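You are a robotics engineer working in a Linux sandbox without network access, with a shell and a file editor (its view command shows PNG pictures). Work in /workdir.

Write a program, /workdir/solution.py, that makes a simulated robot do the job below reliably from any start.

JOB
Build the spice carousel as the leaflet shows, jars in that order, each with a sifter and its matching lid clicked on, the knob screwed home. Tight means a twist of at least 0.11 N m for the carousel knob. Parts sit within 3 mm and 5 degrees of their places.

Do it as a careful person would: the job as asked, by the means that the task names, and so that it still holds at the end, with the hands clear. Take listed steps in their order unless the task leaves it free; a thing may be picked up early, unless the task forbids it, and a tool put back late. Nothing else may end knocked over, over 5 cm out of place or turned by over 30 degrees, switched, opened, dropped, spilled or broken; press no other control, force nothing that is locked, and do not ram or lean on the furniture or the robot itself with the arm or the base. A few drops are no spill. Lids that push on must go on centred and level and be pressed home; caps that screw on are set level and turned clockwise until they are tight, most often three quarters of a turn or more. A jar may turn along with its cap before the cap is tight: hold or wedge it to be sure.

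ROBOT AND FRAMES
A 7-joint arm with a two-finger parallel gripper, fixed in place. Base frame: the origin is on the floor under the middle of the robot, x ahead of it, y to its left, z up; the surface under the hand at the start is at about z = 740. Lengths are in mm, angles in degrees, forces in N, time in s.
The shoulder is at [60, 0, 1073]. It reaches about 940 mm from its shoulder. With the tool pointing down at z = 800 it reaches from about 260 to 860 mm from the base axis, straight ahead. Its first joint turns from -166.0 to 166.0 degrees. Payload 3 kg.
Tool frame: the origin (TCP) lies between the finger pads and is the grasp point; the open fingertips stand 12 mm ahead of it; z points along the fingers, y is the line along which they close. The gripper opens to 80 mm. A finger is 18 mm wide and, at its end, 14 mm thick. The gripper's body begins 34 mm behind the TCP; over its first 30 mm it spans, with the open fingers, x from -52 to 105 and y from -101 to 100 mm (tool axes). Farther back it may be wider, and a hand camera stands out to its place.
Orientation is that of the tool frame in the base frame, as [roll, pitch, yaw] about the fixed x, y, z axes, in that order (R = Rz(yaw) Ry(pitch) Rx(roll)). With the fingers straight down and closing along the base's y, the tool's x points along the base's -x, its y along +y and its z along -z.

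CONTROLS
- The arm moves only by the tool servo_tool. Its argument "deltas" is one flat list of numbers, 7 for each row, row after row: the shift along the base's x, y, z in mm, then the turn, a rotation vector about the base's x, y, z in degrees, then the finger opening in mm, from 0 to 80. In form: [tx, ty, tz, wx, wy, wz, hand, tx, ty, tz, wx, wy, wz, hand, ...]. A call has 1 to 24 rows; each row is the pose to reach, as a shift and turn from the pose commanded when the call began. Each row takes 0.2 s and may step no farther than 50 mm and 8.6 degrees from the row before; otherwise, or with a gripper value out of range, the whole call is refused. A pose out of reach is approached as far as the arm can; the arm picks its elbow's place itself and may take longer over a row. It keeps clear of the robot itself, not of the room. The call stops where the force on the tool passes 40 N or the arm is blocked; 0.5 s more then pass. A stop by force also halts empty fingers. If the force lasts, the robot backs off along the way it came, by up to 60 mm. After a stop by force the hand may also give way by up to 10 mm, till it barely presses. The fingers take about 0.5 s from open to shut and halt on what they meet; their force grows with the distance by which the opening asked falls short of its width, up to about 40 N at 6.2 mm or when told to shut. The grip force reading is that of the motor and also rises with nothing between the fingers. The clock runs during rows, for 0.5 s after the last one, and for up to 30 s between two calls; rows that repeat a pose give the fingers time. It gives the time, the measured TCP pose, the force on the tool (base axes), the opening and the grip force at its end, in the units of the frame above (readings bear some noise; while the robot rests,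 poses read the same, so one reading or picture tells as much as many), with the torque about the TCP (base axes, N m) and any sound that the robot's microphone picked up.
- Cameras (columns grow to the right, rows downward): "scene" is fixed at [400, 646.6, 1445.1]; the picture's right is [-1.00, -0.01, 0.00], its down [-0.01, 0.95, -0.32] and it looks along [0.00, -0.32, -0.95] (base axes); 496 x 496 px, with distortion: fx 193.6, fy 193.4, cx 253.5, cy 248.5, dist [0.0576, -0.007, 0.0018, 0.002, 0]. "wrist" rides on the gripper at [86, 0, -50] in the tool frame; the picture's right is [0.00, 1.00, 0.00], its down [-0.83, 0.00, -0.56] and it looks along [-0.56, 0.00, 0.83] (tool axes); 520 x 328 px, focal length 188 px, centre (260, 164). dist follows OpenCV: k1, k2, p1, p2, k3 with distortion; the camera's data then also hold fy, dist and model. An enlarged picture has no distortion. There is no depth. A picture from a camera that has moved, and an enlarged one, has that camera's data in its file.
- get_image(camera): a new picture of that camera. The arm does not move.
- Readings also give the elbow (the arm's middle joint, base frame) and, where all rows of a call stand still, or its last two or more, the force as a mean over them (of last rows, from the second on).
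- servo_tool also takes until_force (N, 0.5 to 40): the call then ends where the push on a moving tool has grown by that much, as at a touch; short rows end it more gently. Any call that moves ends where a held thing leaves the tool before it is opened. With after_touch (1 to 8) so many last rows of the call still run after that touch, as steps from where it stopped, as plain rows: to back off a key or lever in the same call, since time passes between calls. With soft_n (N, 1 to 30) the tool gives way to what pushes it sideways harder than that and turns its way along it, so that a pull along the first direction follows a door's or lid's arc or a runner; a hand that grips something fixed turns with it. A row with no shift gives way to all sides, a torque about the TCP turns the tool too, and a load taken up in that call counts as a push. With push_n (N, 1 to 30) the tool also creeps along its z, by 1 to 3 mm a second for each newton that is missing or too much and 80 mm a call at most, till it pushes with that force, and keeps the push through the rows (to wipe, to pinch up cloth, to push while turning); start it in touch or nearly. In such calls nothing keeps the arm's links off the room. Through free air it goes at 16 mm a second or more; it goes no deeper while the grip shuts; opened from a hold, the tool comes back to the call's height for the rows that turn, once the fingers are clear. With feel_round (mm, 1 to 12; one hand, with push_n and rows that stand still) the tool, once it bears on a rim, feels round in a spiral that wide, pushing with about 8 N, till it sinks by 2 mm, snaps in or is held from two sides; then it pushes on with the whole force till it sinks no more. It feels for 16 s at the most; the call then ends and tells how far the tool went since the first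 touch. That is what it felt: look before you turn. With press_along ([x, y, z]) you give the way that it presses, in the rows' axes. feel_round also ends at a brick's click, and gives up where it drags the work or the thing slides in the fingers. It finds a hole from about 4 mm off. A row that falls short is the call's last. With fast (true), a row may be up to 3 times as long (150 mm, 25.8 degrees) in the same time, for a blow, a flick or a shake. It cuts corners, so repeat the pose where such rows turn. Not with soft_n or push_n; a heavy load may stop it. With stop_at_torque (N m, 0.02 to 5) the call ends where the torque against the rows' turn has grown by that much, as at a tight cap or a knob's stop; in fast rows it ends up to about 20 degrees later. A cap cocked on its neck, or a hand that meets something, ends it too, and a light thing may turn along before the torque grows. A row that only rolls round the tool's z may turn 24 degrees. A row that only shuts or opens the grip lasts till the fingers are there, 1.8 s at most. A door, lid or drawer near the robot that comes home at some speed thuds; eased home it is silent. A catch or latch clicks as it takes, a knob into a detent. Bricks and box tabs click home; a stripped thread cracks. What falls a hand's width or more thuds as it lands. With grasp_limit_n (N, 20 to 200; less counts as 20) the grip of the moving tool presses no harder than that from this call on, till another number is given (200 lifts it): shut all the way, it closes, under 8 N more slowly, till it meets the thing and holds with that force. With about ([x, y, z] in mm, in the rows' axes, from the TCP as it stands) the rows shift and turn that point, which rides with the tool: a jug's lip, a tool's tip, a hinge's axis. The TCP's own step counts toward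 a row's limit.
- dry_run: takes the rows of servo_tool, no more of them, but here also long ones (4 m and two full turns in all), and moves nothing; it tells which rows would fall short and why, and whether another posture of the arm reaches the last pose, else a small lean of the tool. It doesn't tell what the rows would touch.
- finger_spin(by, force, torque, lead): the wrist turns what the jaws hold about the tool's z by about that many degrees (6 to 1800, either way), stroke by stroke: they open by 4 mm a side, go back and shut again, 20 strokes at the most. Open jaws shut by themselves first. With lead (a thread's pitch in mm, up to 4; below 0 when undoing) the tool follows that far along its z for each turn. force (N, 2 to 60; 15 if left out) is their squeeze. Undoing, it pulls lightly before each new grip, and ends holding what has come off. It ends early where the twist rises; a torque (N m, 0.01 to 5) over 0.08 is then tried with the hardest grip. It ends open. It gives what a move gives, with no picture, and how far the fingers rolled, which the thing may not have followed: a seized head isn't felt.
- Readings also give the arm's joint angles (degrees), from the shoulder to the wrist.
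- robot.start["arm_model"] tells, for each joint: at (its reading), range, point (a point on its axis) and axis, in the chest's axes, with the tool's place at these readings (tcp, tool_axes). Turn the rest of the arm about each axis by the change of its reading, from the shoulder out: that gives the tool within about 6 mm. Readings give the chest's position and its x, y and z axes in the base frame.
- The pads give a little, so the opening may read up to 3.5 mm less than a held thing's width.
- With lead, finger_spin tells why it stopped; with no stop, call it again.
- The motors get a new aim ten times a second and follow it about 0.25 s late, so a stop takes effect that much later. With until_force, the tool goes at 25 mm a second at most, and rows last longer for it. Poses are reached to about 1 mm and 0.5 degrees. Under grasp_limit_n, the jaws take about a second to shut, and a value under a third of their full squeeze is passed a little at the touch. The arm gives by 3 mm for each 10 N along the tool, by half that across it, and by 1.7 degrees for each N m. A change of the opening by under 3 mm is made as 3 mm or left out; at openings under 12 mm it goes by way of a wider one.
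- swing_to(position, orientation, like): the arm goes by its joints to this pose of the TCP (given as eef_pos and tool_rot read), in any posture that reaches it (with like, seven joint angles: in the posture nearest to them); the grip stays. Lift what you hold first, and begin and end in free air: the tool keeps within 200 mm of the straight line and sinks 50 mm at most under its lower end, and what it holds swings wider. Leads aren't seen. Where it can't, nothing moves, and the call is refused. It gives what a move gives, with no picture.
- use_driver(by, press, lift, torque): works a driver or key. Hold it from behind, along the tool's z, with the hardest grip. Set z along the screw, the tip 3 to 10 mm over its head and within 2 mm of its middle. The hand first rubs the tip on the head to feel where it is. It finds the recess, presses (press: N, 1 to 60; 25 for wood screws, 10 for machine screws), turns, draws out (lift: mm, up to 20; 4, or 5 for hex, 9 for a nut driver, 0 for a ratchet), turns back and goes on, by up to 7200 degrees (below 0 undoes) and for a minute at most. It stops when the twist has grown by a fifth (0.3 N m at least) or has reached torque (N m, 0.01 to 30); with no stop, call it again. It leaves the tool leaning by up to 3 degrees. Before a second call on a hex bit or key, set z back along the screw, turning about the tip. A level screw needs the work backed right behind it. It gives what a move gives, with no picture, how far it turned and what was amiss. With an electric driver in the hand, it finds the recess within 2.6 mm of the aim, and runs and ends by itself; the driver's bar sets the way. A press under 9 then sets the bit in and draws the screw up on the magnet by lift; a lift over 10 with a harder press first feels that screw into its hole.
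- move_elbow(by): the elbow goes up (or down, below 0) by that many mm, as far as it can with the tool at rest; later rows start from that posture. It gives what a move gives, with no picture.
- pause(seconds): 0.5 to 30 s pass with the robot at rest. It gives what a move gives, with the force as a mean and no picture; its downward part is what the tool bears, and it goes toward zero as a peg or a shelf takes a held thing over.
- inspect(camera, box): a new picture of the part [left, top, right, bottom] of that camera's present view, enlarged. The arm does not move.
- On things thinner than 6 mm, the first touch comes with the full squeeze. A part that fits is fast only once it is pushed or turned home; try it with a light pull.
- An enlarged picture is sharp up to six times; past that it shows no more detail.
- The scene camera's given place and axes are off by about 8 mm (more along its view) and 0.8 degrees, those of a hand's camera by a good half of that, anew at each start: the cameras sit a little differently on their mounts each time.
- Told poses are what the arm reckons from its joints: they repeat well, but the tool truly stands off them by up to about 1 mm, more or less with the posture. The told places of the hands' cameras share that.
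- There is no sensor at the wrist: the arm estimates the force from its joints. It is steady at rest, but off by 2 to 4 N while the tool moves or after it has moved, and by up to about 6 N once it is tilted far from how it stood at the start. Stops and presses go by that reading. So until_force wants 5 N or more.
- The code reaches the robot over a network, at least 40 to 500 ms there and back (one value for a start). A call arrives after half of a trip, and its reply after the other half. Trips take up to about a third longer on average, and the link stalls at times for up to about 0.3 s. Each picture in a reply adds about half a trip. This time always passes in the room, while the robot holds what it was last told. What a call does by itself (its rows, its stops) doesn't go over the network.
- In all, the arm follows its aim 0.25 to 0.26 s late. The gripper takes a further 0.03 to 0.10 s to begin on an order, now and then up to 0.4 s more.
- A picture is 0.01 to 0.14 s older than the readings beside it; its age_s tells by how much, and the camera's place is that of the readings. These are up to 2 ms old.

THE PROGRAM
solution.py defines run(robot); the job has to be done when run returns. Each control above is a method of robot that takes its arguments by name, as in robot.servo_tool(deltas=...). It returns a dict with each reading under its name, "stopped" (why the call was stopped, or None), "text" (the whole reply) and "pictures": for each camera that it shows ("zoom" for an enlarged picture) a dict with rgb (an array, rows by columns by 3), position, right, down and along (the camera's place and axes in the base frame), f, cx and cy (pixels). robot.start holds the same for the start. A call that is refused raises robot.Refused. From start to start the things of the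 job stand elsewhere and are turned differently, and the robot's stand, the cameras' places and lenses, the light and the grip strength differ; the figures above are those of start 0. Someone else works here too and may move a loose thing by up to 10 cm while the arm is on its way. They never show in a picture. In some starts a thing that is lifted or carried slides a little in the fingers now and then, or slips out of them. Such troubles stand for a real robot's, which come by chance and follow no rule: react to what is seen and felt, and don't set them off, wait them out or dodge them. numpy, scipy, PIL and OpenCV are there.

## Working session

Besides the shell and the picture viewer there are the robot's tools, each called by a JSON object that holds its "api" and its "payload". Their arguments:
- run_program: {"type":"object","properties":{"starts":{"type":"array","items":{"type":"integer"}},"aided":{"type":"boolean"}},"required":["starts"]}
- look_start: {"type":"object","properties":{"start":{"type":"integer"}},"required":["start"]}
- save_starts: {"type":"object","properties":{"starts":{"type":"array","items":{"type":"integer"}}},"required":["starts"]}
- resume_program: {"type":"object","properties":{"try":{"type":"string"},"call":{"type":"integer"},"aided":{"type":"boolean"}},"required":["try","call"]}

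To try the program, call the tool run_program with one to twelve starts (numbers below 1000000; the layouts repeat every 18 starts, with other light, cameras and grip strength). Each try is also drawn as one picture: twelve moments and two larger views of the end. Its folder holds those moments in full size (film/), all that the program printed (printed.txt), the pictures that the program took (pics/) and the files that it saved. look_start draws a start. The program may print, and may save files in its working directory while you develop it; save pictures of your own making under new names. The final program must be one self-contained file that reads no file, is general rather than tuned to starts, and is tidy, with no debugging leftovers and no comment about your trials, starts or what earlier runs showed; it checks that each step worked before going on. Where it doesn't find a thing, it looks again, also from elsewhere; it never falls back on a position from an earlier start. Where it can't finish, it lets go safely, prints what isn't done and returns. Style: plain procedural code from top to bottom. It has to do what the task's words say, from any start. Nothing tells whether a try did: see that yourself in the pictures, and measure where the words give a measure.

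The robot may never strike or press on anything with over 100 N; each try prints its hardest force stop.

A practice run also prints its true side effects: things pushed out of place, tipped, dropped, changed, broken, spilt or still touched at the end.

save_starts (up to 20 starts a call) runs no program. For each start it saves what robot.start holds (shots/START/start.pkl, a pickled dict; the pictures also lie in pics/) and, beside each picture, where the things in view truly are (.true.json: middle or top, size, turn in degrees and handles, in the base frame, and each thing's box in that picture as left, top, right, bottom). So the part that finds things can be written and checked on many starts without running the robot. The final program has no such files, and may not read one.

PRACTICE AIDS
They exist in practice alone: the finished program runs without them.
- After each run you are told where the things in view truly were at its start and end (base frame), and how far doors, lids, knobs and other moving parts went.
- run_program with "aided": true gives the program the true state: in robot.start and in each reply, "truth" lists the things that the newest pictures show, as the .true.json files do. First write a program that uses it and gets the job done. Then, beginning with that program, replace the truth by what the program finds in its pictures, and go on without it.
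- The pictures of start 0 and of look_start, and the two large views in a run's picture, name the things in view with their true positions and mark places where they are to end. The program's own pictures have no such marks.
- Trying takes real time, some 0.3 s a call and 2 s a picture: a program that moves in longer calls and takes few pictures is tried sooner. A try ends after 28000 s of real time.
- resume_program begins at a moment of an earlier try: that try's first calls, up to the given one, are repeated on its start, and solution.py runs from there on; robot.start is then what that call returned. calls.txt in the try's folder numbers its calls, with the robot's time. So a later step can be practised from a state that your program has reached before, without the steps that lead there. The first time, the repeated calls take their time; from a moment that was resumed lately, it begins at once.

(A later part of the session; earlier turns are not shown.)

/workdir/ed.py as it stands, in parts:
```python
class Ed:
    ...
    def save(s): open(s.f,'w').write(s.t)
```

{"api": "run_program", "payload": {"starts": [130,131,132,133,134,135,136,137,138,139,140,141]}}

```text
start 130: the program ran to its end; ended at 1276 s after 533 calls; force stops 0; side effects: none; picture: runs/063_start130/film.png
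truly, at the start (base frame, mm): carousel base middle [376.0, 557.0, 831.0], turned -43.0 degrees; glide ring middle [46.0, 738.0, 745.0], turned -141.0 degrees; carousel deck middle [246.0, 739.0, 761.0], turned -43.0 degrees; carousel column middle [492.0, 500.0, 784.0], turned 49.0 degrees; brass carousel collar middle [80.0, 554.0, 744.0], turned 63.0 degrees; sage spice jar middle [755.0, 547.0, 779.0], turned -148.0 degrees; spice sifter middle [173.0, 588.0, 747.0], turned 66.0 degrees; paprika spice jar middle [585.0, 257.0, 779.0], turned -148.0 degrees; spice sifter middle [569.0, 398.0, 747.0], turned -177.0 degrees; turmeric spice jar middle [492.0, 648.0, 779.0], turned -120.0 degrees; spice sifter middle [759.0, 379.0, 747.0], turned -178.0 degrees; garlic spice jar middle [858.0, 351.0, 779.0], turned -128.0 degrees; spice sifter middle [740.0, 219.0, 747.0], turned -179.0 degrees; pepper spice jar middle [714.0, 434.0, 779.0], turned -151.0 degrees; spice sifter middle [531.0, 585.0, 747.0], turned 114.0 degrees; carousel knob middle [419.0, 722.0, 757.0], turned 175.0 degrees
truly, at the end (base frame, mm): carousel base middle [376.0, 557.0, 831.0], turned -43.0 degrees; carousel deck middle [377.0, 557.0, 789.0], turned -41.0 degrees; carousel column middle [376.0, 557.0, 854.0], turned 42.0 degrees; brass carousel collar middle [376.0, 557.0, 902.0], turned 67.0 degrees; sage spice jar middle [432.0, 570.0, 815.0], turned -23.0 degrees; paprika spice jar middle [382.0, 615.0, 815.0], turned -12.0 degrees; turmeric spice jar middle [323.0, 580.0, 815.0], turned -116.0 degrees; garlic spice jar middle [338.0, 513.0, 815.0], turned -68.0 degrees; pepper spice jar middle [406.0, 508.0, 815.0], turned -36.0 degrees; carousel knob middle [376.0, 557.0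, 925.0], turned 165.0 degrees; green spice lid middle [432.0, 570.0, 855.0], turned -93.0 degrees; red spice lid middle [382.0, 615.0, 855.0], turned 31.0 degrees; yellow spice lid middle [323.0, 580.0, 855.0], turned -44.0 degrees; white spice lid middle [338.0, 513.0, 855.0], turned -88.0 degrees; black spice lid middle [406.0, 508.0, 855.0], turned 173.0 degrees; spice carousel leaflet middle [542.0, 854.0, 873.0], turned -41.0 degrees
The carousel is built.

start 131: the program ran to its end; ended at 1029 s after 478 calls; force stops 0; side effects: none; picture: runs/063_start131/film.png
truly, at the start (base frame, mm): carousel base middle [622.0, 28.0, 831.0], turned -81.0 degrees; glide ring middle [506.0, 367.0, 745.0], turned 150.0 degrees; carousel deck middle [657.0, 283.0, 761.0], turned 94.0 degrees; carousel column middle [477.0, -11.0, 784.0], turned 3.0 degrees; brass carousel collar middle [807.0, 152.0, 744.0], turned 67.0 degrees; sage spice jar middle [562.0, -176.0, 779.0], turned 154.0 degrees; spice sifter middle [653.0, -109.0, 747.0], turned -72.0 degrees; paprika spice jar middle [694.0, -428.0, 779.0], turned -95.0 degrees; spice sifter middle [777.0, 62.0, 747.0], turned 87.0 degrees; turmeric spice jar middle [788.0, -88.0, 779.0], turned 30.0 degrees; spice sifter middle [378.0, -299.0, 747.0], turned -172.0 degrees; garlic spice jar middle [492.0, -484.0, 779.0], turned 175.0 degrees; spice sifter middle [490.0, -121.0, 747.0], turned 51.0 degrees; pepper spice jar middle [715.0, -268.0, 779.0], turned -128.0 degrees; spice sifter middle [689.0, -173.0, 747.0], turned -67.0 degrees; carousel knob middle [638.0, 453.0, 757.0], turned 89.0 degrees
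truly, at the end (base frame, mm): carousel base middle [622.0, 28.0, 831.0], turned -81.0 degrees; carousel deck middle [622.0, 30.0, 789.0], turned 67.0 degrees; carousel column middle [622.0, 29.0, 854.0], turned 9.0 degrees; brass carousel collar middle [622.0, 28.0, 902.0], turned 67.0 degrees; sage spice jar middle [676.0, 5.0, 815.0], turned 132.0 degrees; paprika spice jar middle [661.0, 73.0, 815.0], turned 106.0 degrees; turmeric spice jar middle [593.0, 78.0, 815.0], turned -107.0 degrees; garlic spice jar middle [565.0, 16.0, 815.0], turned -63.0 degrees; pepper spice jar middle [616.0, -29.0, 815.0], turned -120.0 degrees; carousel knob middle [622.0, 28.0, 925.0], turned 94.0 degrees; green spice lid middle [676.0, 5.0, 855.0], turned -58.0 degrees; red spice lid middle [661.0, 73.0, 855.0], turned -27.0 degrees; yellow spice lid middle [593.0, 78.0, 855.0], turned -70.0 degrees; white spice lid middle [565.0, 16.0, 855.0], turned 76.0 degrees; black spice lid middle [616.0, -29.0, 855.0], turned -140.0 degrees; spice carousel leaflet middle [964.0, 25.0, 873.0], turned -90.0 degrees
The carousel is built.

start 132: the program ran to its end; ended at 952 s after 475 calls; force stops 0; side effects: none; picture: runs/063_start132/film.png
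truly, at the start (base frame, mm): carousel base middle [389.0, 402.0, 831.0], turned -88.0 degrees; glide ring middle [250.0, 515.0, 745.0], turned 74.0 degrees; carousel deck middle [216.0, 780.0, 761.0], turned -125.0 degrees; carousel column middle [585.0, 607.0, 784.0], turned -9.0 degrees; brass carousel collar middle [-7.0, 738.0, 744.0], turned 44.0 degrees; sage spice jar middle [819.0, 267.0, 779.0], turned -148.0 degrees; spice sifter middle [329.0, 246.0, 747.0], turned -133.0 degrees; paprika spice jar middle [765.0, 199.0, 779.0], turned -112.0 degrees; spice sifter middle [798.0, 449.0, 747.0], turned -99.0 degrees; turmeric spice jar middle [621.0, 383.0, 779.0], turned -121.0 degrees; spice sifter middle [660.0, 522.0, 747.0], turned 0.0 degrees; garlic spice jar middle [916.0, 167.0, 779.0], turned -59.0 degrees; spice sifter middle [579.0, 325.0, 747.0], turned 99.0 degrees; pepper spice jar middle [724.0, 409.0, 779.0], turned -142.0 degrees; spice sifter middle [533.0, 510.0, 747.0], turned 3.0 degrees; carousel knob middle [384.0, 639.0, 757.0], turned 140.0 degrees
truly, at the end (base frame, mm): carousel deck middle [388.0, 402.0, 789.0], turned -117.0 degrees; carousel column middle [389.0, 402.0, 854.0], turned -22.0 degrees; brass carousel collar middle [389.0, 402.0, 902.0], turned 45.0 degrees; sage spice jar middle [445.0, 413.0, 815.0], turned 163.0 degrees; paprika spice jar middle [397.0, 459.0, 815.0], turned -77.0 degrees; turmeric spice jar middle [336.0, 429.0, 815.0], turned 5.0 degrees; garlic spice jar middle [347.0, 362.0, 815.0], turned 3.0 degrees; pepper spice jar middle [415.0, 351.0, 815.0], turned -145.0 degrees; carousel knob middle [389.0, 402.0, 925.0], turned 144.0 degrees; green spice lid middle [445.0, 413.0, 855.0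], turned 89.0 degrees; red spice lid middle [397.0, 459.0, 855.0], turned -160.0 degrees; yellow spice lid middle [336.0, 429.0, 855.0], turned 57.0 degrees; white spice lid middle [347.0, 362.0, 855.0], turned 80.0 degrees; black spice lid middle [415.0, 351.0, 855.0], turned 82.0 degrees
The carousel is built.

start 133: the program ran to its end; ended at 1015 s after 528 calls; force stops 0; side effects: none; picture: runs/063_start133/film.png
truly, at the start (base frame, mm): carousel base middle [737.0, -142.0, 831.0], turned 9.0 degrees; glide ring middle [530.0, 170.0, 745.0], turned -49.0 degrees; carousel deck middle [516.0, 8.0, 761.0], turned 2.0 degrees; carousel column middle [692.0, 42.0, 784.0], turned -144.0 degrees; brass carousel collar middle [810.0, 268.0, 744.0], turned -92.0 degrees; sage spice jar middle [653.0, -473.0, 779.0], turned -130.0 degrees; spice sifter middle [459.0, -269.0, 747.0], turned -149.0 degrees; paprika spice jar middle [788.0, -462.0, 779.0], turned 76.0 degrees; spice sifter middle [775.0, -371.0, 747.0], turned -180.0 degrees; turmeric spice jar middle [370.0, -176.0, 779.0], turned 170.0 degrees; spice sifter middle [554.0, -179.0, 747.0], turned 155.0 degrees; garlic spice jar middle [646.0, -687.0, 779.0], turned -4.0 degrees; spice sifter middle [672.0, -375.0, 747.0], turned 12.0 degrees; pepper spice jar middle [536.0, -511.0, 779.0], turned -50.0 degrees; spice sifter middle [579.0, -315.0, 747.0], turned -48.0 degrees; carousel knob middle [768.0, 14.0, 757.0], turned -61.0 degrees
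truly, at the end (base frame, mm): carousel base middle [737.0, -142.0, 831.0], turned 9.0 degrees; carousel deck middle [738.0, -141.0, 789.0], turned 17.0 degrees; carousel column middle [738.0, -142.0, 854.0], turned -145.0 degrees; brass carousel collar middle [737.0, -142.0, 902.0], turned -71.0 degrees; paprika spice jar middle [755.0, -86.0, 815.0], turned 84.0 degrees; turmeric spice jar middle [690.0, -106.0, 815.0], turned -119.0 degrees; garlic spice jar middle [690.0, -174.0, 815.0], turned 131.0 degrees; pepper spice jar middle [754.0, -196.0, 815.0], turned -37.0 degrees; carousel knob middle [737.0, -142.0, 925.0], turned -60.0 degrees; green spice lid middle [794.0, -142.0, 855.0], turned 41.0 degrees; red spice lid middle [755.0, -86.0, 855.0], turned -29.0 degrees; yellow spice lid middle [690.0, -106.0, 855.0], turned -71.0 degrees; white spice lid middle [690.0, -174.0, 855.0], turned 163.0 degrees; black spice lid middle [754.0, -196.0, 855.0], turned 115.0 degrees; spice carousel leaflet middle [953.0, -61.0, 873.0], turned -92.0 degrees
collar: the move ended early (stopped in row 11: the held thing left the tool; the commanded pose is now the measured one)
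collar: the move ended early (stopped in row 4: the held thing left the tool; the commanded pose is now the measured one)
The carousel is built.

start 134: the program ran to its end; ended at 1123 s after 466 calls; force stops 0; side effects: none; picture: runs/063_start134/film.png
truly, at the start (base frame, mm): carousel base middle [625.0, -72.0, 831.0], turned -89.0 degrees; glide ring middle [748.0, 216.0, 745.0], turned -85.0 degrees; carousel deck middle [482.0, 162.0, 761.0], turned -154.0 degrees; carousel column middle [774.0, -55.0, 784.0], turned -122.0 degrees; brass carousel collar middle [662.0, 209.0, 744.0], turned 159.0 degrees; sage spice jar middle [380.0, -497.0, 779.0], turned -94.0 degrees; spice sifter middle [743.0, -511.0, 747.0], turned -33.0 degrees; paprika spice jar middle [808.0, -375.0, 779.0], turned 63.0 degrees; spice sifter middle [807.0, -202.0, 747.0], turned 161.0 degrees; turmeric spice jar middle [702.0, -376.0, 779.0], turned -41.0 degrees; spice sifter middle [811.0, -268.0, 747.0], turned 25.0 degrees; garlic spice jar middle [492.0, -169.0, 779.0], turned -143.0 degrees; spice sifter middle [610.0, -234.0, 747.0], turned 154.0 degrees; pepper spice jar middle [817.0, -131.0, 779.0], turned -19.0 degrees; spice sifter middle [574.0, -485.0, 747.0], turned 54.0 degrees; carousel knob middle [413.0, 367.0, 757.0], turned -66.0 degrees
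truly, at the end (base frame, mm): carousel base middle [625.0, -73.0, 831.0], turned -88.0 degrees; carousel deck middle [625.0, -73.0, 789.0], turned -150.0 degrees; carousel column middle [625.0, -72.0, 854.0], turned -125.0 degrees; brass carousel collar middle [625.0, -72.0, 902.0], turned 162.0 degrees; sage spice jar middle [679.0, -96.0, 815.0], turned -142.0 degrees; paprika spice jar middle [665.0, -28.0, 815.0], turned 35.0 degrees; turmeric spice jar middle [596.0, -21.0, 815.0], turned -3.0 degrees; garlic spice jar middle [568.0, -84.0, 815.0], turned -41.0 degrees; pepper spice jar middle [620.0, -130.0, 815.0], turned 32.0 degrees; carousel knob middle [625.0, -73.0, 925.0], turned -66.0 degrees; green spice lid middle [679.0, -96.0, 855.0], turned 178.0 degrees; red spice lid middle [665.0, -28.0, 855.0], turned 73.0 degrees; yellow spice lid middle [596.0, -21.0, 855.0], turned 2.0 degrees; white spice lid middle [568.0, -84.0, 855.0], turned -150.0 degrees; black spice lid middle [620.0, -130.0, 855.0], turned 73.0 degrees; spice carousel leaflet middle [964.0, -75.0, 873.0], turned -90.0 degrees
The carousel is built.

start 135: the program ran to its end; ended at 1243 s after 597 calls; force stops 0; side effects: none; picture: runs/063_start135/film.png
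truly, at the start (base frame, mm): carousel base middle [622.0, 23.0, 831.0], turned 99.0 degrees; glide ring middle [413.0, 191.0, 745.0], turned -118.0 degrees; carousel deck middle [678.0, 313.0, 761.0], turned 20.0 degrees; carousel column middle [527.0, 219.0, 784.0], turned 159.0 degrees; brass carousel collar middle [504.0, 409.0, 744.0], turned -13.0 degrees; sage spice jar middle [903.0, -319.0, 779.0], turned 107.0 degrees; spice sifter middle [743.0, -221.0, 747.0], turned 71.0 degrees; paprika spice jar middle [740.0, -455.0, 779.0], turned -42.0 degrees; spice sifter middle [765.0, -32.0, 747.0], turned 16.0 degrees; turmeric spice jar middle [824.0, -287.0, 779.0], turned 70.0 degrees; spice sifter middle [450.0, -247.0, 747.0], turned 126.0 degrees; garlic spice jar middle [770.0, -101.0, 779.0], turned -67.0 degrees; spice sifter middle [591.0, -450.0, 747.0], turned 16.0 degrees; pepper spice jar middle [650.0, -122.0, 779.0], turned 70.0 degrees; spice sifter middle [406.0, -379.0, 747.0], turned 3.0 degrees; carousel knob middle [762.0, 61.0, 757.0], turned 121.0 degrees
truly, at the end (base frame, mm): carousel base middle [621.0, 23.0, 831.0], turned 99.0 degrees; carousel deck middle [623.0, 23.0, 789.0], turned 21.0 degrees; carousel column middle [621.0, 22.0, 854.0], turned 156.0 degrees; brass carousel collar middle [622.0, 22.0, 902.0], turned -16.0 degrees; sage spice jar middle [680.0, 26.0, 815.0], turned 14.0 degrees; paprika spice jar middle [637.0, 80.0, 815.0], turned -13.0 degrees; turmeric spice jar middle [574.0, 55.0, 815.0], turned 146.0 degrees; garlic spice jar middle [577.0, -12.0, 815.0], turned 177.0 degrees; pepper spice jar middle [643.0, -31.0, 815.0], turned 51.0 degrees; carousel knob middle [621.0, 23.0, 925.0], turned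 121.0 degrees; green spice lid middle [680.0, 26.0, 855.0], turned -133.0 degrees; red spice lid middle [637.0, 80.0, 855.0], turned 65.0 degrees; yellow spice lid middle [574.0, 55.0, 855.0], turned 5.0 degrees; white spice lid middle [577.0, -12.0, 855.0], turned 175.0 degrees; black spice lid middle [643.0, -31.0, 855.0], turned -55.0 degrees; spice carousel leaflet middle [964.0, 45.0, 873.0], turned -89.0 degrees
paprika jar: the move ended early (stopped in row 5: the held thing left the tool; the commanded pose is now the measured one)
turmeric lid: the move ended early (stopped in row 6: the held thing left the tool; the commanded pose is now the measured one)
The carousel is built.

start 136: the program ran to its end; ended at 905 s after 470 calls; force stops 0; side effects: none; picture: runs/063_start136/film.png
truly, at the start (base frame, mm): carousel base middle [608.0, 73.0, 831.0], turned -97.0 degrees; glide ring middle [421.0, 520.0, 745.0], turned -70.0 degrees; carousel deck middle [586.0, 316.0, 761.0], turned 132.0 degrees; carousel column middle [824.0, 356.0, 784.0], turned 11.0 degrees; brass carousel collar middle [694.0, 539.0, 744.0], turned -19.0 degrees; sage spice jar middle [754.0, 67.0, 779.0], turned 67.0 degrees; spice sifter middle [799.0, 138.0, 747.0], turned 1.0 degrees; paprika spice jar middle [742.0, -327.0, 779.0], turned -180.0 degrees; spice sifter middle [855.0, -382.0, 747.0], turned -13.0 degrees; turmeric spice jar middle [442.0, 105.0, 779.0], turned 148.0 degrees; spice sifter middle [471.0, -10.0, 747.0], turned -11.0 degrees; garlic spice jar middle [677.0, -248.0, 779.0], turned -26.0 degrees; spice sifter middle [602.0, -69.0, 747.0], turned -49.0 degrees; pepper spice jar middle [787.0, 244.0, 779.0],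 turned 68.0 degrees; spice sifter middle [779.0, -239.0, 747.0], turned 173.0 degrees; carousel knob middle [753.0, 348.0, 757.0], turned -143.0 degrees
truly, at the end (base frame, mm): carousel base middle [608.0, 73.0, 831.0], turned -97.0 degrees; carousel deck middle [607.0, 74.0, 789.0], turned 164.0 degrees; carousel column middle [608.0, 73.0, 854.0], turned 8.0 degrees; brass carousel collar middle [608.0, 73.0, 902.0], turned -21.0 degrees; sage spice jar middle [666.0, 75.0, 815.0], turned 70.0 degrees; paprika spice jar middle [624.0, 130.0, 815.0], turned -162.0 degrees; turmeric spice jar middle [559.0, 106.0, 815.0], turned -139.0 degrees; garlic spice jar middle [562.0, 38.0, 815.0], turned 92.0 degrees; pepper spice jar middle [627.0, 18.0, 815.0], turned -23.0 degrees; carousel knob middle [608.0, 73.0, 925.0], turned -137.0 degrees; green spice lid middle [666.0, 75.0, 855.0], turned -49.0 degrees; red spice lid middle [624.0, 130.0, 855.0], turned -55.0 degrees; yellow spice lid middle [559.0, 106.0, 855.0], turned 105.0 degrees; white spice lid middle [562.0, 38.0, 855.0], turned 141.0 degrees; black spice lid middle [627.0, 18.0, 855.0], turned 53.0 degrees; spice carousel leaflet middle [964.0, 75.0, 873.0], turned -90.0 degrees
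The carousel is built.

start 137: the program ran to its end; ended at 978 s after 487 calls; force stops 0; side effects: none; picture: runs/063_start137/film.png
truly, at the start (base frame, mm): carousel base middle [569.0, 449.0, 831.0], turned 43.0 degrees; glide ring middle [287.0, 807.0, 745.0], turned -20.0 degrees; carousel deck middle [329.0, 602.0, 761.0], turned 146.0 degrees; carousel column middle [157.0, 527.0, 784.0], turned -37.0 degrees; brass carousel collar middle [395.0, 467.0, 744.0], turned -145.0 degrees; sage spice jar middle [463.0, 171.0, 779.0], turned -59.0 degrees; spice sifter middle [542.0, 629.0, 747.0], turned 78.0 degrees; paprika spice jar middle [580.0, 26.0, 779.0], turned -140.0 degrees; spice sifter middle [908.0, 122.0, 747.0], turned -101.0 degrees; turmeric spice jar middle [715.0, 409.0, 779.0], turned 47.0 degrees; spice sifter middle [450.0, 365.0, 747.0], turned 12.0 degrees; garlic spice jar middle [675.0, 225.0, 779.0], turned 58.0 degrees; spice sifter middle [701.0, 332.0, 747.0], turned 137.0 degrees; pepper spice jar middle [885.0, 240.0, 779.0], turned -179.0 degrees; spice sifter middle [511.0, 231.0, 747.0], turned 21.0 degrees; carousel knob middle [480.0, 659.0, 757.0], turned -142.0 degrees
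truly, at the end (base frame, mm): carousel deck middle [567.0, 450.0, 789.0], turned 147.0 degrees; carousel column middle [568.0, 449.0, 854.0], turned -37.0 degrees; brass carousel collar middle [568.0, 449.0, 902.0], turned -139.0 degrees; sage spice jar middle [625.0, 435.0, 815.0], turned 108.0 degrees; paprika spice jar middle [600.0, 499.0, 815.0], turned 23.0 degrees; turmeric spice jar middle [531.0, 495.0, 815.0], turned -101.0 degrees; garlic spice jar middle [514.0, 429.0, 815.0], turned 140.0 degrees; pepper spice jar middle [571.0, 392.0, 815.0], turned 161.0 degrees; carousel knob middle [568.0, 449.0, 925.0], turned -139.0 degrees; green spice lid middle [625.0, 435.0, 855.0], turned -95.0 degrees; red spice lid middle [600.0, 499.0, 855.0], turned 79.0 degrees; yellow spice lid middle [531.0, 495.0, 855.0], turned -157.0 degrees; white spice lid middle [514.0, 429.0, 855.0], turned -51.0 degrees; black spice lid middle [571.0, 392.0, 855.0], turned 92.0 degrees; spice carousel leaflet middle [715.0, 689.0, 873.0], turned -45.0 degrees
The carousel is built.

start 138: the program ran to its end; ended at 976 s after 497 calls; force stops 0; side effects: none; picture: runs/063_start138/film.png
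truly, at the start (base frame, mm): carousel base middle [715.0, 30.0, 831.0], turned -164.0 degrees; glide ring middle [565.0, 466.0, 745.0], turned 166.0 degrees; carousel deck middle [565.0, 259.0, 761.0], turned -79.0 degrees; carousel column middle [830.0, 228.0, 784.0], turned -7.0 degrees; brass carousel collar middle [470.0, 521.0, 744.0], turned -127.0 degrees; sage spice jar middle [555.0, -236.0, 779.0], turned -125.0 degrees; spice sifter middle [633.0, -292.0, 747.0], turned 82.0 degrees; paprika spice jar middle [428.0, -472.0, 779.0], turned 14.0 degrees; spice sifter middle [722.0, -141.0, 747.0], turned -167.0 degrees; turmeric spice jar middle [714.0, -215.0, 779.0], turned 59.0 degrees; spice sifter middle [860.0, -353.0, 747.0], turned 25.0 degrees; garlic spice jar middle [519.0, -58.0, 779.0], turned -130.0 degrees; spice sifter middle [638.0, -386.0, 747.0], turned -80.0 degrees; pepper spice jar middle [536.0, -449.0, 779.0], turned -102.0 degrees; spice sifter middle [857.0, -292.0, 747.0], turned -172.0 degrees; carousel knob middle [713.0, 455.0, 757.0], turned -129.0 degrees
truly, at the end (base frame, mm): carousel base middle [714.0, 30.0, 831.0], turned -164.0 degrees; carousel deck middle [714.0, 29.0, 789.0], turned -100.0 degrees; carousel column middle [715.0, 30.0, 854.0], turned -6.0 degrees; brass carousel collar middle [715.0, 30.0, 902.0], turned -128.0 degrees; sage spice jar middle [755.0, -12.0, 815.0], turned -140.0 degrees; paprika spice jar middle [767.0, 56.0, 815.0], turned 158.0 degrees; turmeric spice jar middle [707.0, 88.0, 815.0], turned 138.0 degrees; garlic spice jar middle [657.0, 41.0, 815.0], turned -76.0 degrees; pepper spice jar middle [687.0, -21.0, 815.0], turned -84.0 degrees; carousel knob middle [714.0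, 30.0, 925.0], turned -130.0 degrees; green spice lid middle [755.0, -12.0, 855.0], turned -70.0 degrees; red spice lid middle [767.0, 56.0, 855.0], turned 25.0 degrees; yellow spice lid middle [707.0, 88.0, 855.0], turned 159.0 degrees; white spice lid middle [657.0, 41.0, 855.0], turned -15.0 degrees; black spice lid middle [687.0, -21.0, 855.0], turned -156.0 degrees; spice carousel leaflet middle [964.0, 35.0, 873.0], turned -89.0 degrees
The carousel is built.

start 139: the program ran to its end; ended at 1101 s after 522 calls; force stops 0; side effects: none; picture: runs/063_start139/film.png
truly, at the start (base frame, mm): carousel base middle [594.0, 80.0, 831.0], turned -89.0 degrees; glide ring middle [572.0, 454.0, 745.0], turned 81.0 degrees; carousel deck middle [569.0, 289.0, 761.0], turned 3.0 degrees; carousel column middle [823.0, 115.0, 784.0], turned 104.0 degrees; brass carousel collar middle [690.0, 489.0, 744.0], turned 128.0 degrees; sage spice jar middle [808.0, -394.0, 779.0], turned -94.0 degrees; spice sifter middle [614.0, -252.0, 747.0], turned 35.0 degrees; paprika spice jar middle [694.0, -427.0, 779.0], turned -11.0 degrees; spice sifter middle [904.0, -215.0, 747.0], turned -8.0 degrees; turmeric spice jar middle [840.0, -220.0, 779.0], turned -19.0 degrees; spice sifter middle [674.0, -48.0, 747.0], turned 53.0 degrees; garlic spice jar middle [770.0, -39.0, 779.0], turned -23.0 degrees; spice sifter middle [794.0, -139.0, 747.0], turned -75.0 degrees; pepper spice jar middle [595.0, -161.0, 779.0], turned -114.0 degrees; spice sifter middle [483.0, -230.0, 747.0], turned -178.0 degrees; carousel knob middle [751.0, 268.0, 757.0], turned 155.0 degrees
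truly, at the end (base frame, mm): carousel base middle [594.0, 80.0, 831.0], turned -90.0 degrees; carousel deck middle [595.0, 81.0, 789.0], turned 3.0 degrees; carousel column middle [594.0, 81.0, 854.0], turned 97.0 degrees; brass carousel collar middle [594.0, 81.0, 902.0], turned 127.0 degrees; sage spice jar middle [651.0, 66.0, 815.0], turned -143.0 degrees; paprika spice jar middle [626.0, 130.0, 815.0], turned 38.0 degrees; turmeric spice jar middle [557.0, 126.0, 815.0], turned -5.0 degrees; garlic spice jar middle [540.0, 60.0, 815.0], turned -175.0 degrees; pepper spice jar middle [597.0, 22.0, 815.0], turned -21.0 degrees; carousel knob middle [594.0, 80.0, 925.0], turned 2.0 degrees; green spice lid middle [651.0, 66.0, 855.0], turned -35.0 degrees; red spice lid middle [626.0, 130.0, 855.0], turned -151.0 degrees; yellow spice lid middle [557.0, 126.0, 855.0], turned -99.0 degrees; white spice lid middle [540.0, 60.0, 855.0], turned 43.0 degrees; black spice lid middle [597.0, 22.0, 855.0], turned -11.0 degrees; spice carousel leaflet middle [964.0, 75.0, 873.0], turned -90.0 degrees
ring: it slipped out
paprika jar: it sits badly in the fingers
The carousel is built.

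start 140: the program ran to its end; ended at 964 s after 488 calls; force stops 0; side effects: none; picture: runs/063_start140/film.png
truly, at the start (base frame, mm): carousel base middle [661.0, -22.0, 831.0], turned 3.0 degrees; glide ring middle [760.0, 241.0, 745.0], turned 88.0 degrees; carousel deck middle [502.0, 245.0, 761.0], turned -25.0 degrees; carousel column middle [801.0, -197.0, 784.0], turned 152.0 degrees; brass carousel collar middle [668.0, 478.0, 744.0], turned -24.0 degrees; sage spice jar middle [530.0, -235.0, 779.0], turned 168.0 degrees; spice sifter middle [505.0, -60.0, 747.0], turned 93.0 degrees; paprika spice jar middle [586.0, -497.0, 779.0], turned -124.0 degrees; spice sifter middle [616.0, -248.0, 747.0], turned 102.0 degrees; turmeric spice jar middle [643.0, -174.0, 779.0], turned -171.0 degrees; spice sifter middle [503.0, -153.0, 747.0], turned 163.0 degrees; garlic spice jar middle [642.0, -394.0, 779.0], turned -170.0 degrees; spice sifter middle [471.0, -363.0, 747.0], turned 170.0 degrees; pepper spice jar middle [689.0, -559.0, 779.0], turned 82.0 degrees; spice sifter middle [732.0, -215.0, 747.0], turned 56.0 degrees; carousel knob middle [856.0, 385.0, 757.0], turned 60.0 degrees
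truly, at the end (base frame, mm): carousel base middle [661.0, -22.0, 831.0], turned 3.0 degrees; carousel deck middle [662.0, -22.0, 789.0], turned -25.0 degrees; carousel column middle [661.0, -22.0, 854.0], turned 163.0 degrees; brass carousel collar middle [661.0, -22.0, 902.0], turned -27.0 degrees; paprika spice jar middle [649.0, 36.0, 815.0], turned -69.0 degrees; turmeric spice jar middle [604.0, -15.0, 815.0], turned -158.0 degrees; garlic spice jar middle [637.0, -74.0, 815.0], turned -6.0 degrees; pepper spice jar middle [704.0, -61.0, 815.0], turned -15.0 degrees; carousel knob middle [661.0, -22.0, 925.0], turned 63.0 degrees; green spice lid middle [712.0, 8.0, 855.0], turned 54.0 degrees; red spice lid middle [649.0, 36.0, 855.0], turned 4.0 degrees; yellow spice lid middle [604.0, -15.0, 855.0], turned -70.0 degrees; white spice lid middle [637.0, -74.0, 855.0], turned -25.0 degrees; black spice lid middle [704.0, -61.0, 855.0], turned -83.0 degrees; spice carousel leaflet middle [955.0, -20.0, 873.0], turned -90.0 degrees
The carousel is built.

start 141: the program ran to its end; ended at 1064 s after 481 calls; force stops 0; side effects: none; picture: runs/063_start141/film.png
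truly, at the start (base frame, mm): carousel base middle [641.0, -55.0, 831.0], turned 81.0 degrees; glide ring middle [511.0, 108.0, 745.0], turned 66.0 degrees; carousel deck middle [475.0, 333.0, 761.0], turned 107.0 degrees; carousel column middle [637.0, 294.0, 784.0], turned 53.0 degrees; brass carousel collar middle [389.0, -73.0, 744.0], turned 23.0 degrees; sage spice jar middle [707.0, -493.0, 779.0], turned 64.0 degrees; spice sifter middle [514.0, -343.0, 747.0], turned -130.0 degrees; paprika spice jar middle [740.0, -280.0, 779.0], turned 158.0 degrees; spice sifter middle [817.0, -67.0, 747.0], turned 6.0 degrees; turmeric spice jar middle [801.0, -359.0, 779.0], turned 8.0 degrees; spice sifter middle [684.0, -191.0, 747.0], turned -161.0 degrees; garlic spice jar middle [662.0, -598.0, 779.0], turned 129.0 degrees; spice sifter middle [709.0, -416.0, 747.0], turned -147.0 degrees; pepper spice jar middle [790.0, -149.0, 779.0], turned -154.0 degrees; spice sifter middle [599.0, -306.0, 747.0], turned 106.0 degrees; carousel knob middle [867.0, 195.0, 757.0], turned -27.0 degrees
truly, at the end (base frame, mm): carousel base middle [641.0, -55.0, 831.0], turned 81.0 degrees; carousel deck middle [641.0, -54.0, 789.0], turned 139.0 degrees; carousel column middle [640.0, -55.0, 854.0], turned 58.0 degrees; brass carousel collar middle [641.0, -55.0, 902.0], turned 24.0 degrees; sage spice jar middle [680.0, -10.0, 815.0], turned 80.0 degrees; paprika spice jar middle [611.0, -5.0, 815.0], turned 32.0 degrees; turmeric spice jar middle [584.0, -68.0, 815.0], turned 117.0 degrees; garlic spice jar middle [636.0, -112.0, 815.0], turned 5.0 degrees; pepper spice jar middle [694.0, -77.0, 815.0], turned -165.0 degrees; carousel knob middle [641.0, -55.0,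 925.0], turned -23.0 degrees; green spice lid middle [680.0, -10.0, 855.0], turned -101.0 degrees; red spice lid middle [611.0, -5.0, 855.0], turned -3.0 degrees; yellow spice lid middle [584.0, -68.0, 855.0], turned -6.0 degrees; white spice lid middle [636.0, -112.0, 855.0], turned -149.0 degrees; black spice lid middle [694.0, -77.0, 855.0], turned 163.0 degrees; spice carousel leaflet middle [964.0, -75.0, 873.0], turned -90.0 degrees
The carousel is built.
```

View /workdir/runs/063_start133/film.png

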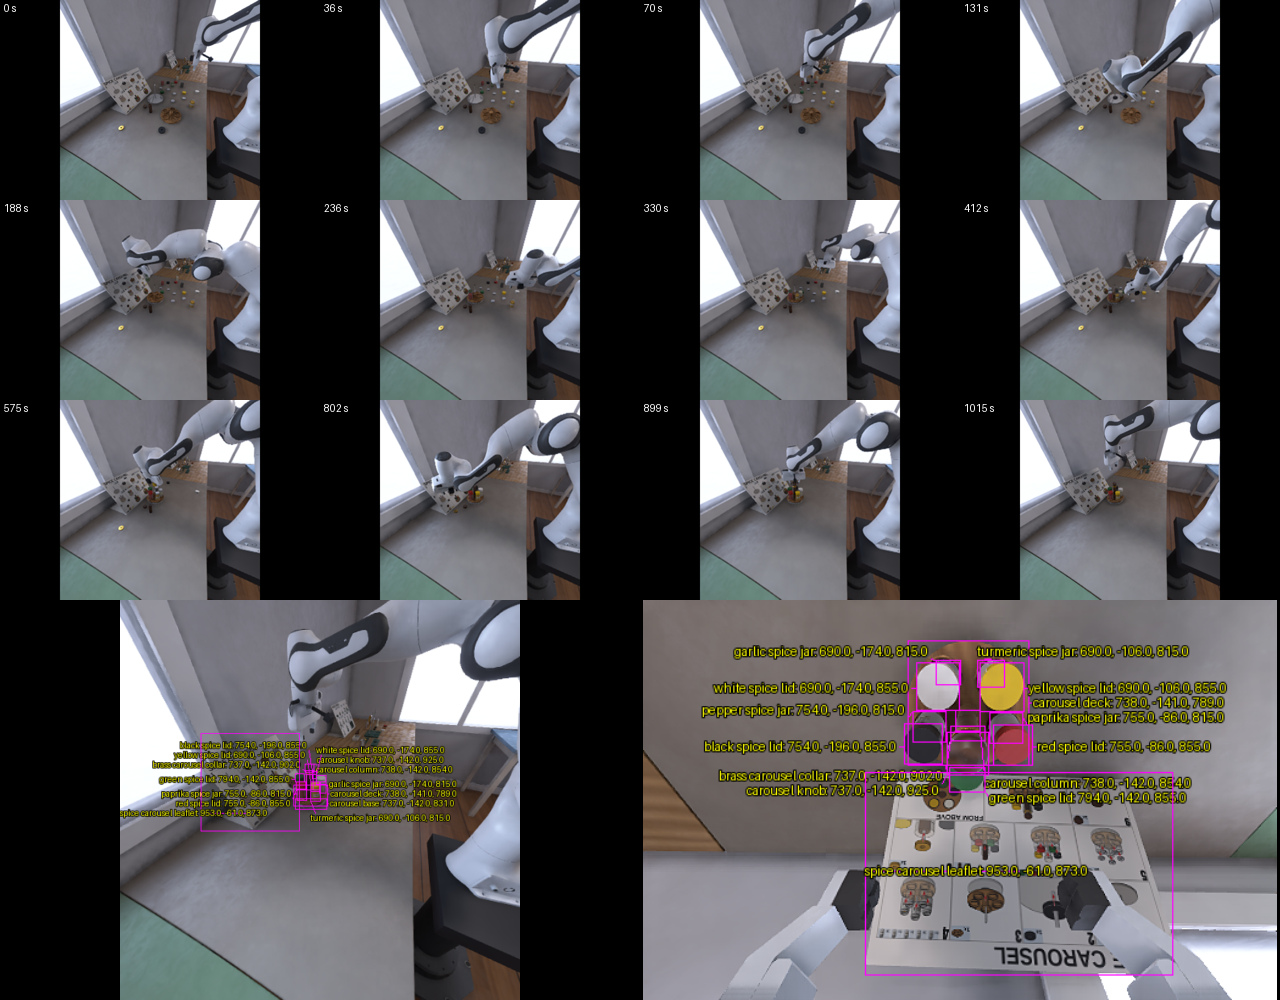

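```bash
cd /workdir && cmp solution.py runs/063_start141/solution.py && echo same-file; grep -n -i "start [0-9]\|trial\|debug\|layout\|open(" solution.py; python - <<'E'
import glob
from PIL import Image
tiles=[]
for k in (133,140,139,135):
    P=sorted(glob.glob(f'runs/063_start{k}/pics/*_zoom.png'))
    tiles+= [Image.open(p).convert('RGB').resize((390,246)) for p in (P[-13],P[-9],P[-2])]
M=Image.new('RGB',(390*3,246*4))
for i,t in enumerate(tiles): M.paste(t,(390*(i%3),246*(i//3)))
M.save('v/final_check.png')
E
```

```text
same-file
```

View /workdir/runs/063_start140/film.png

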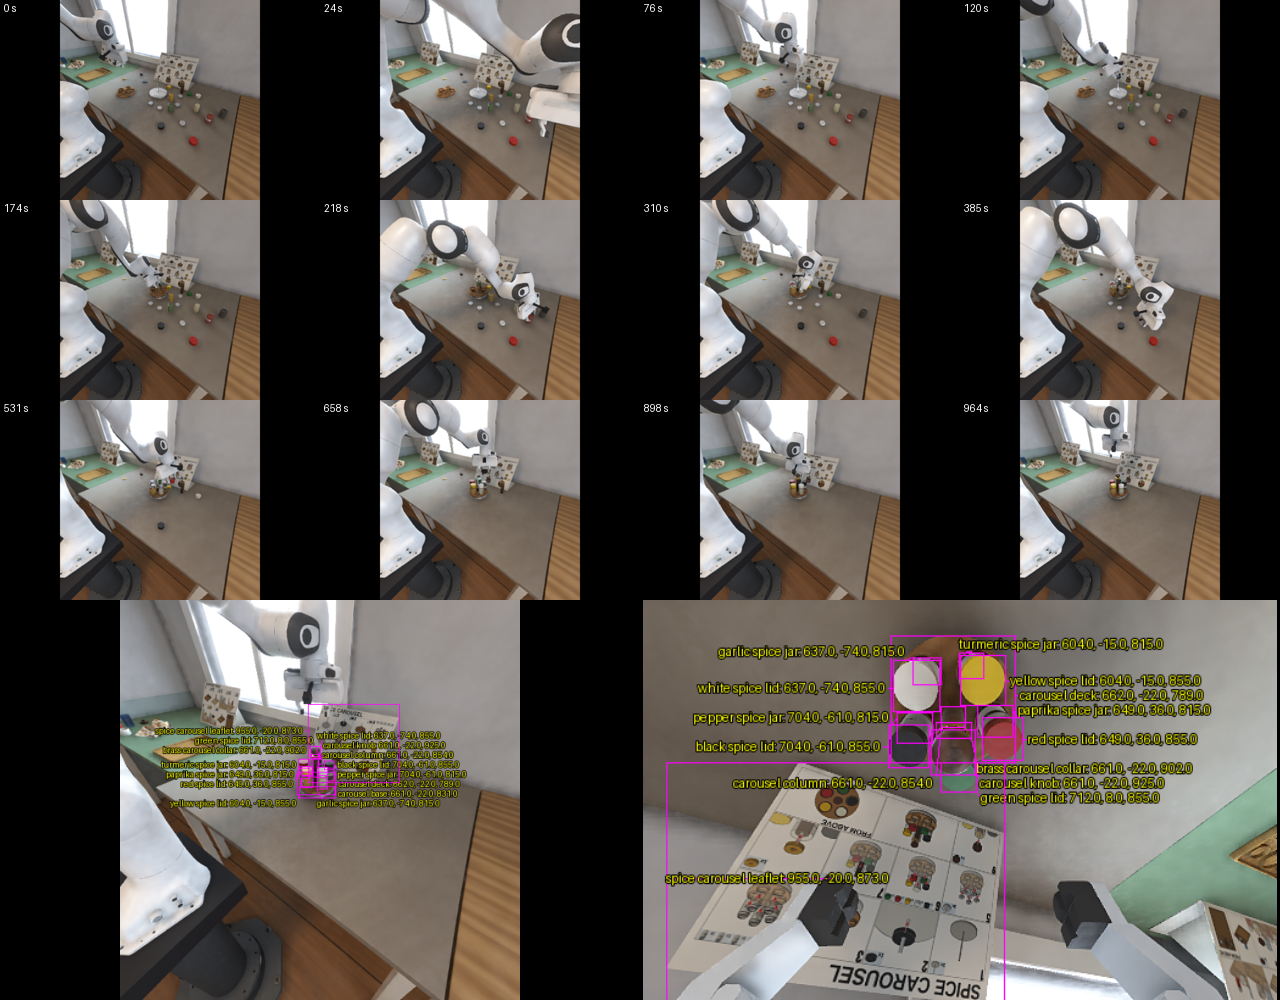

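View /workdir/runs/063_start139/film.png

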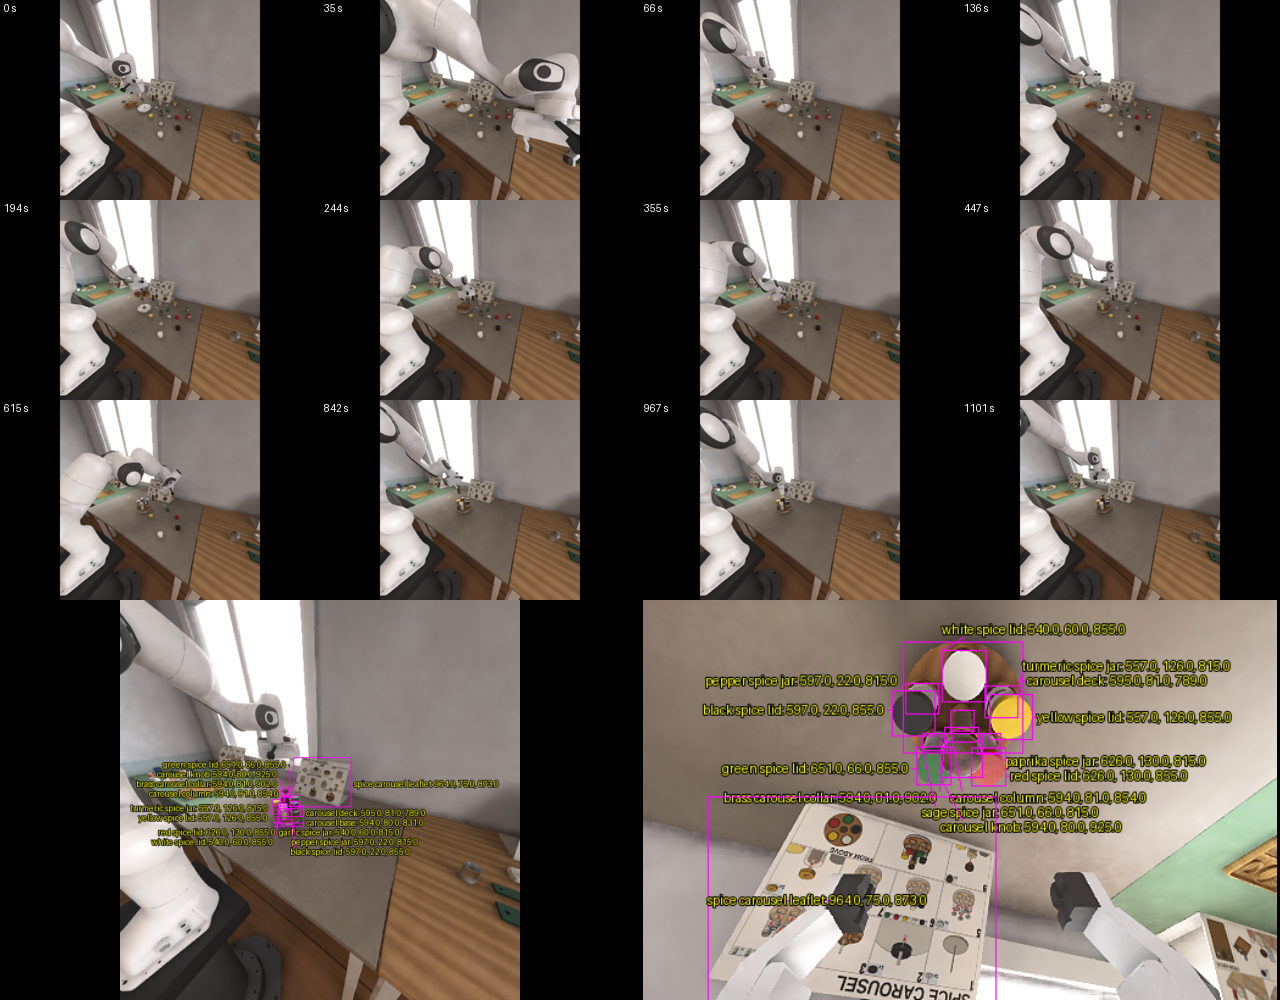

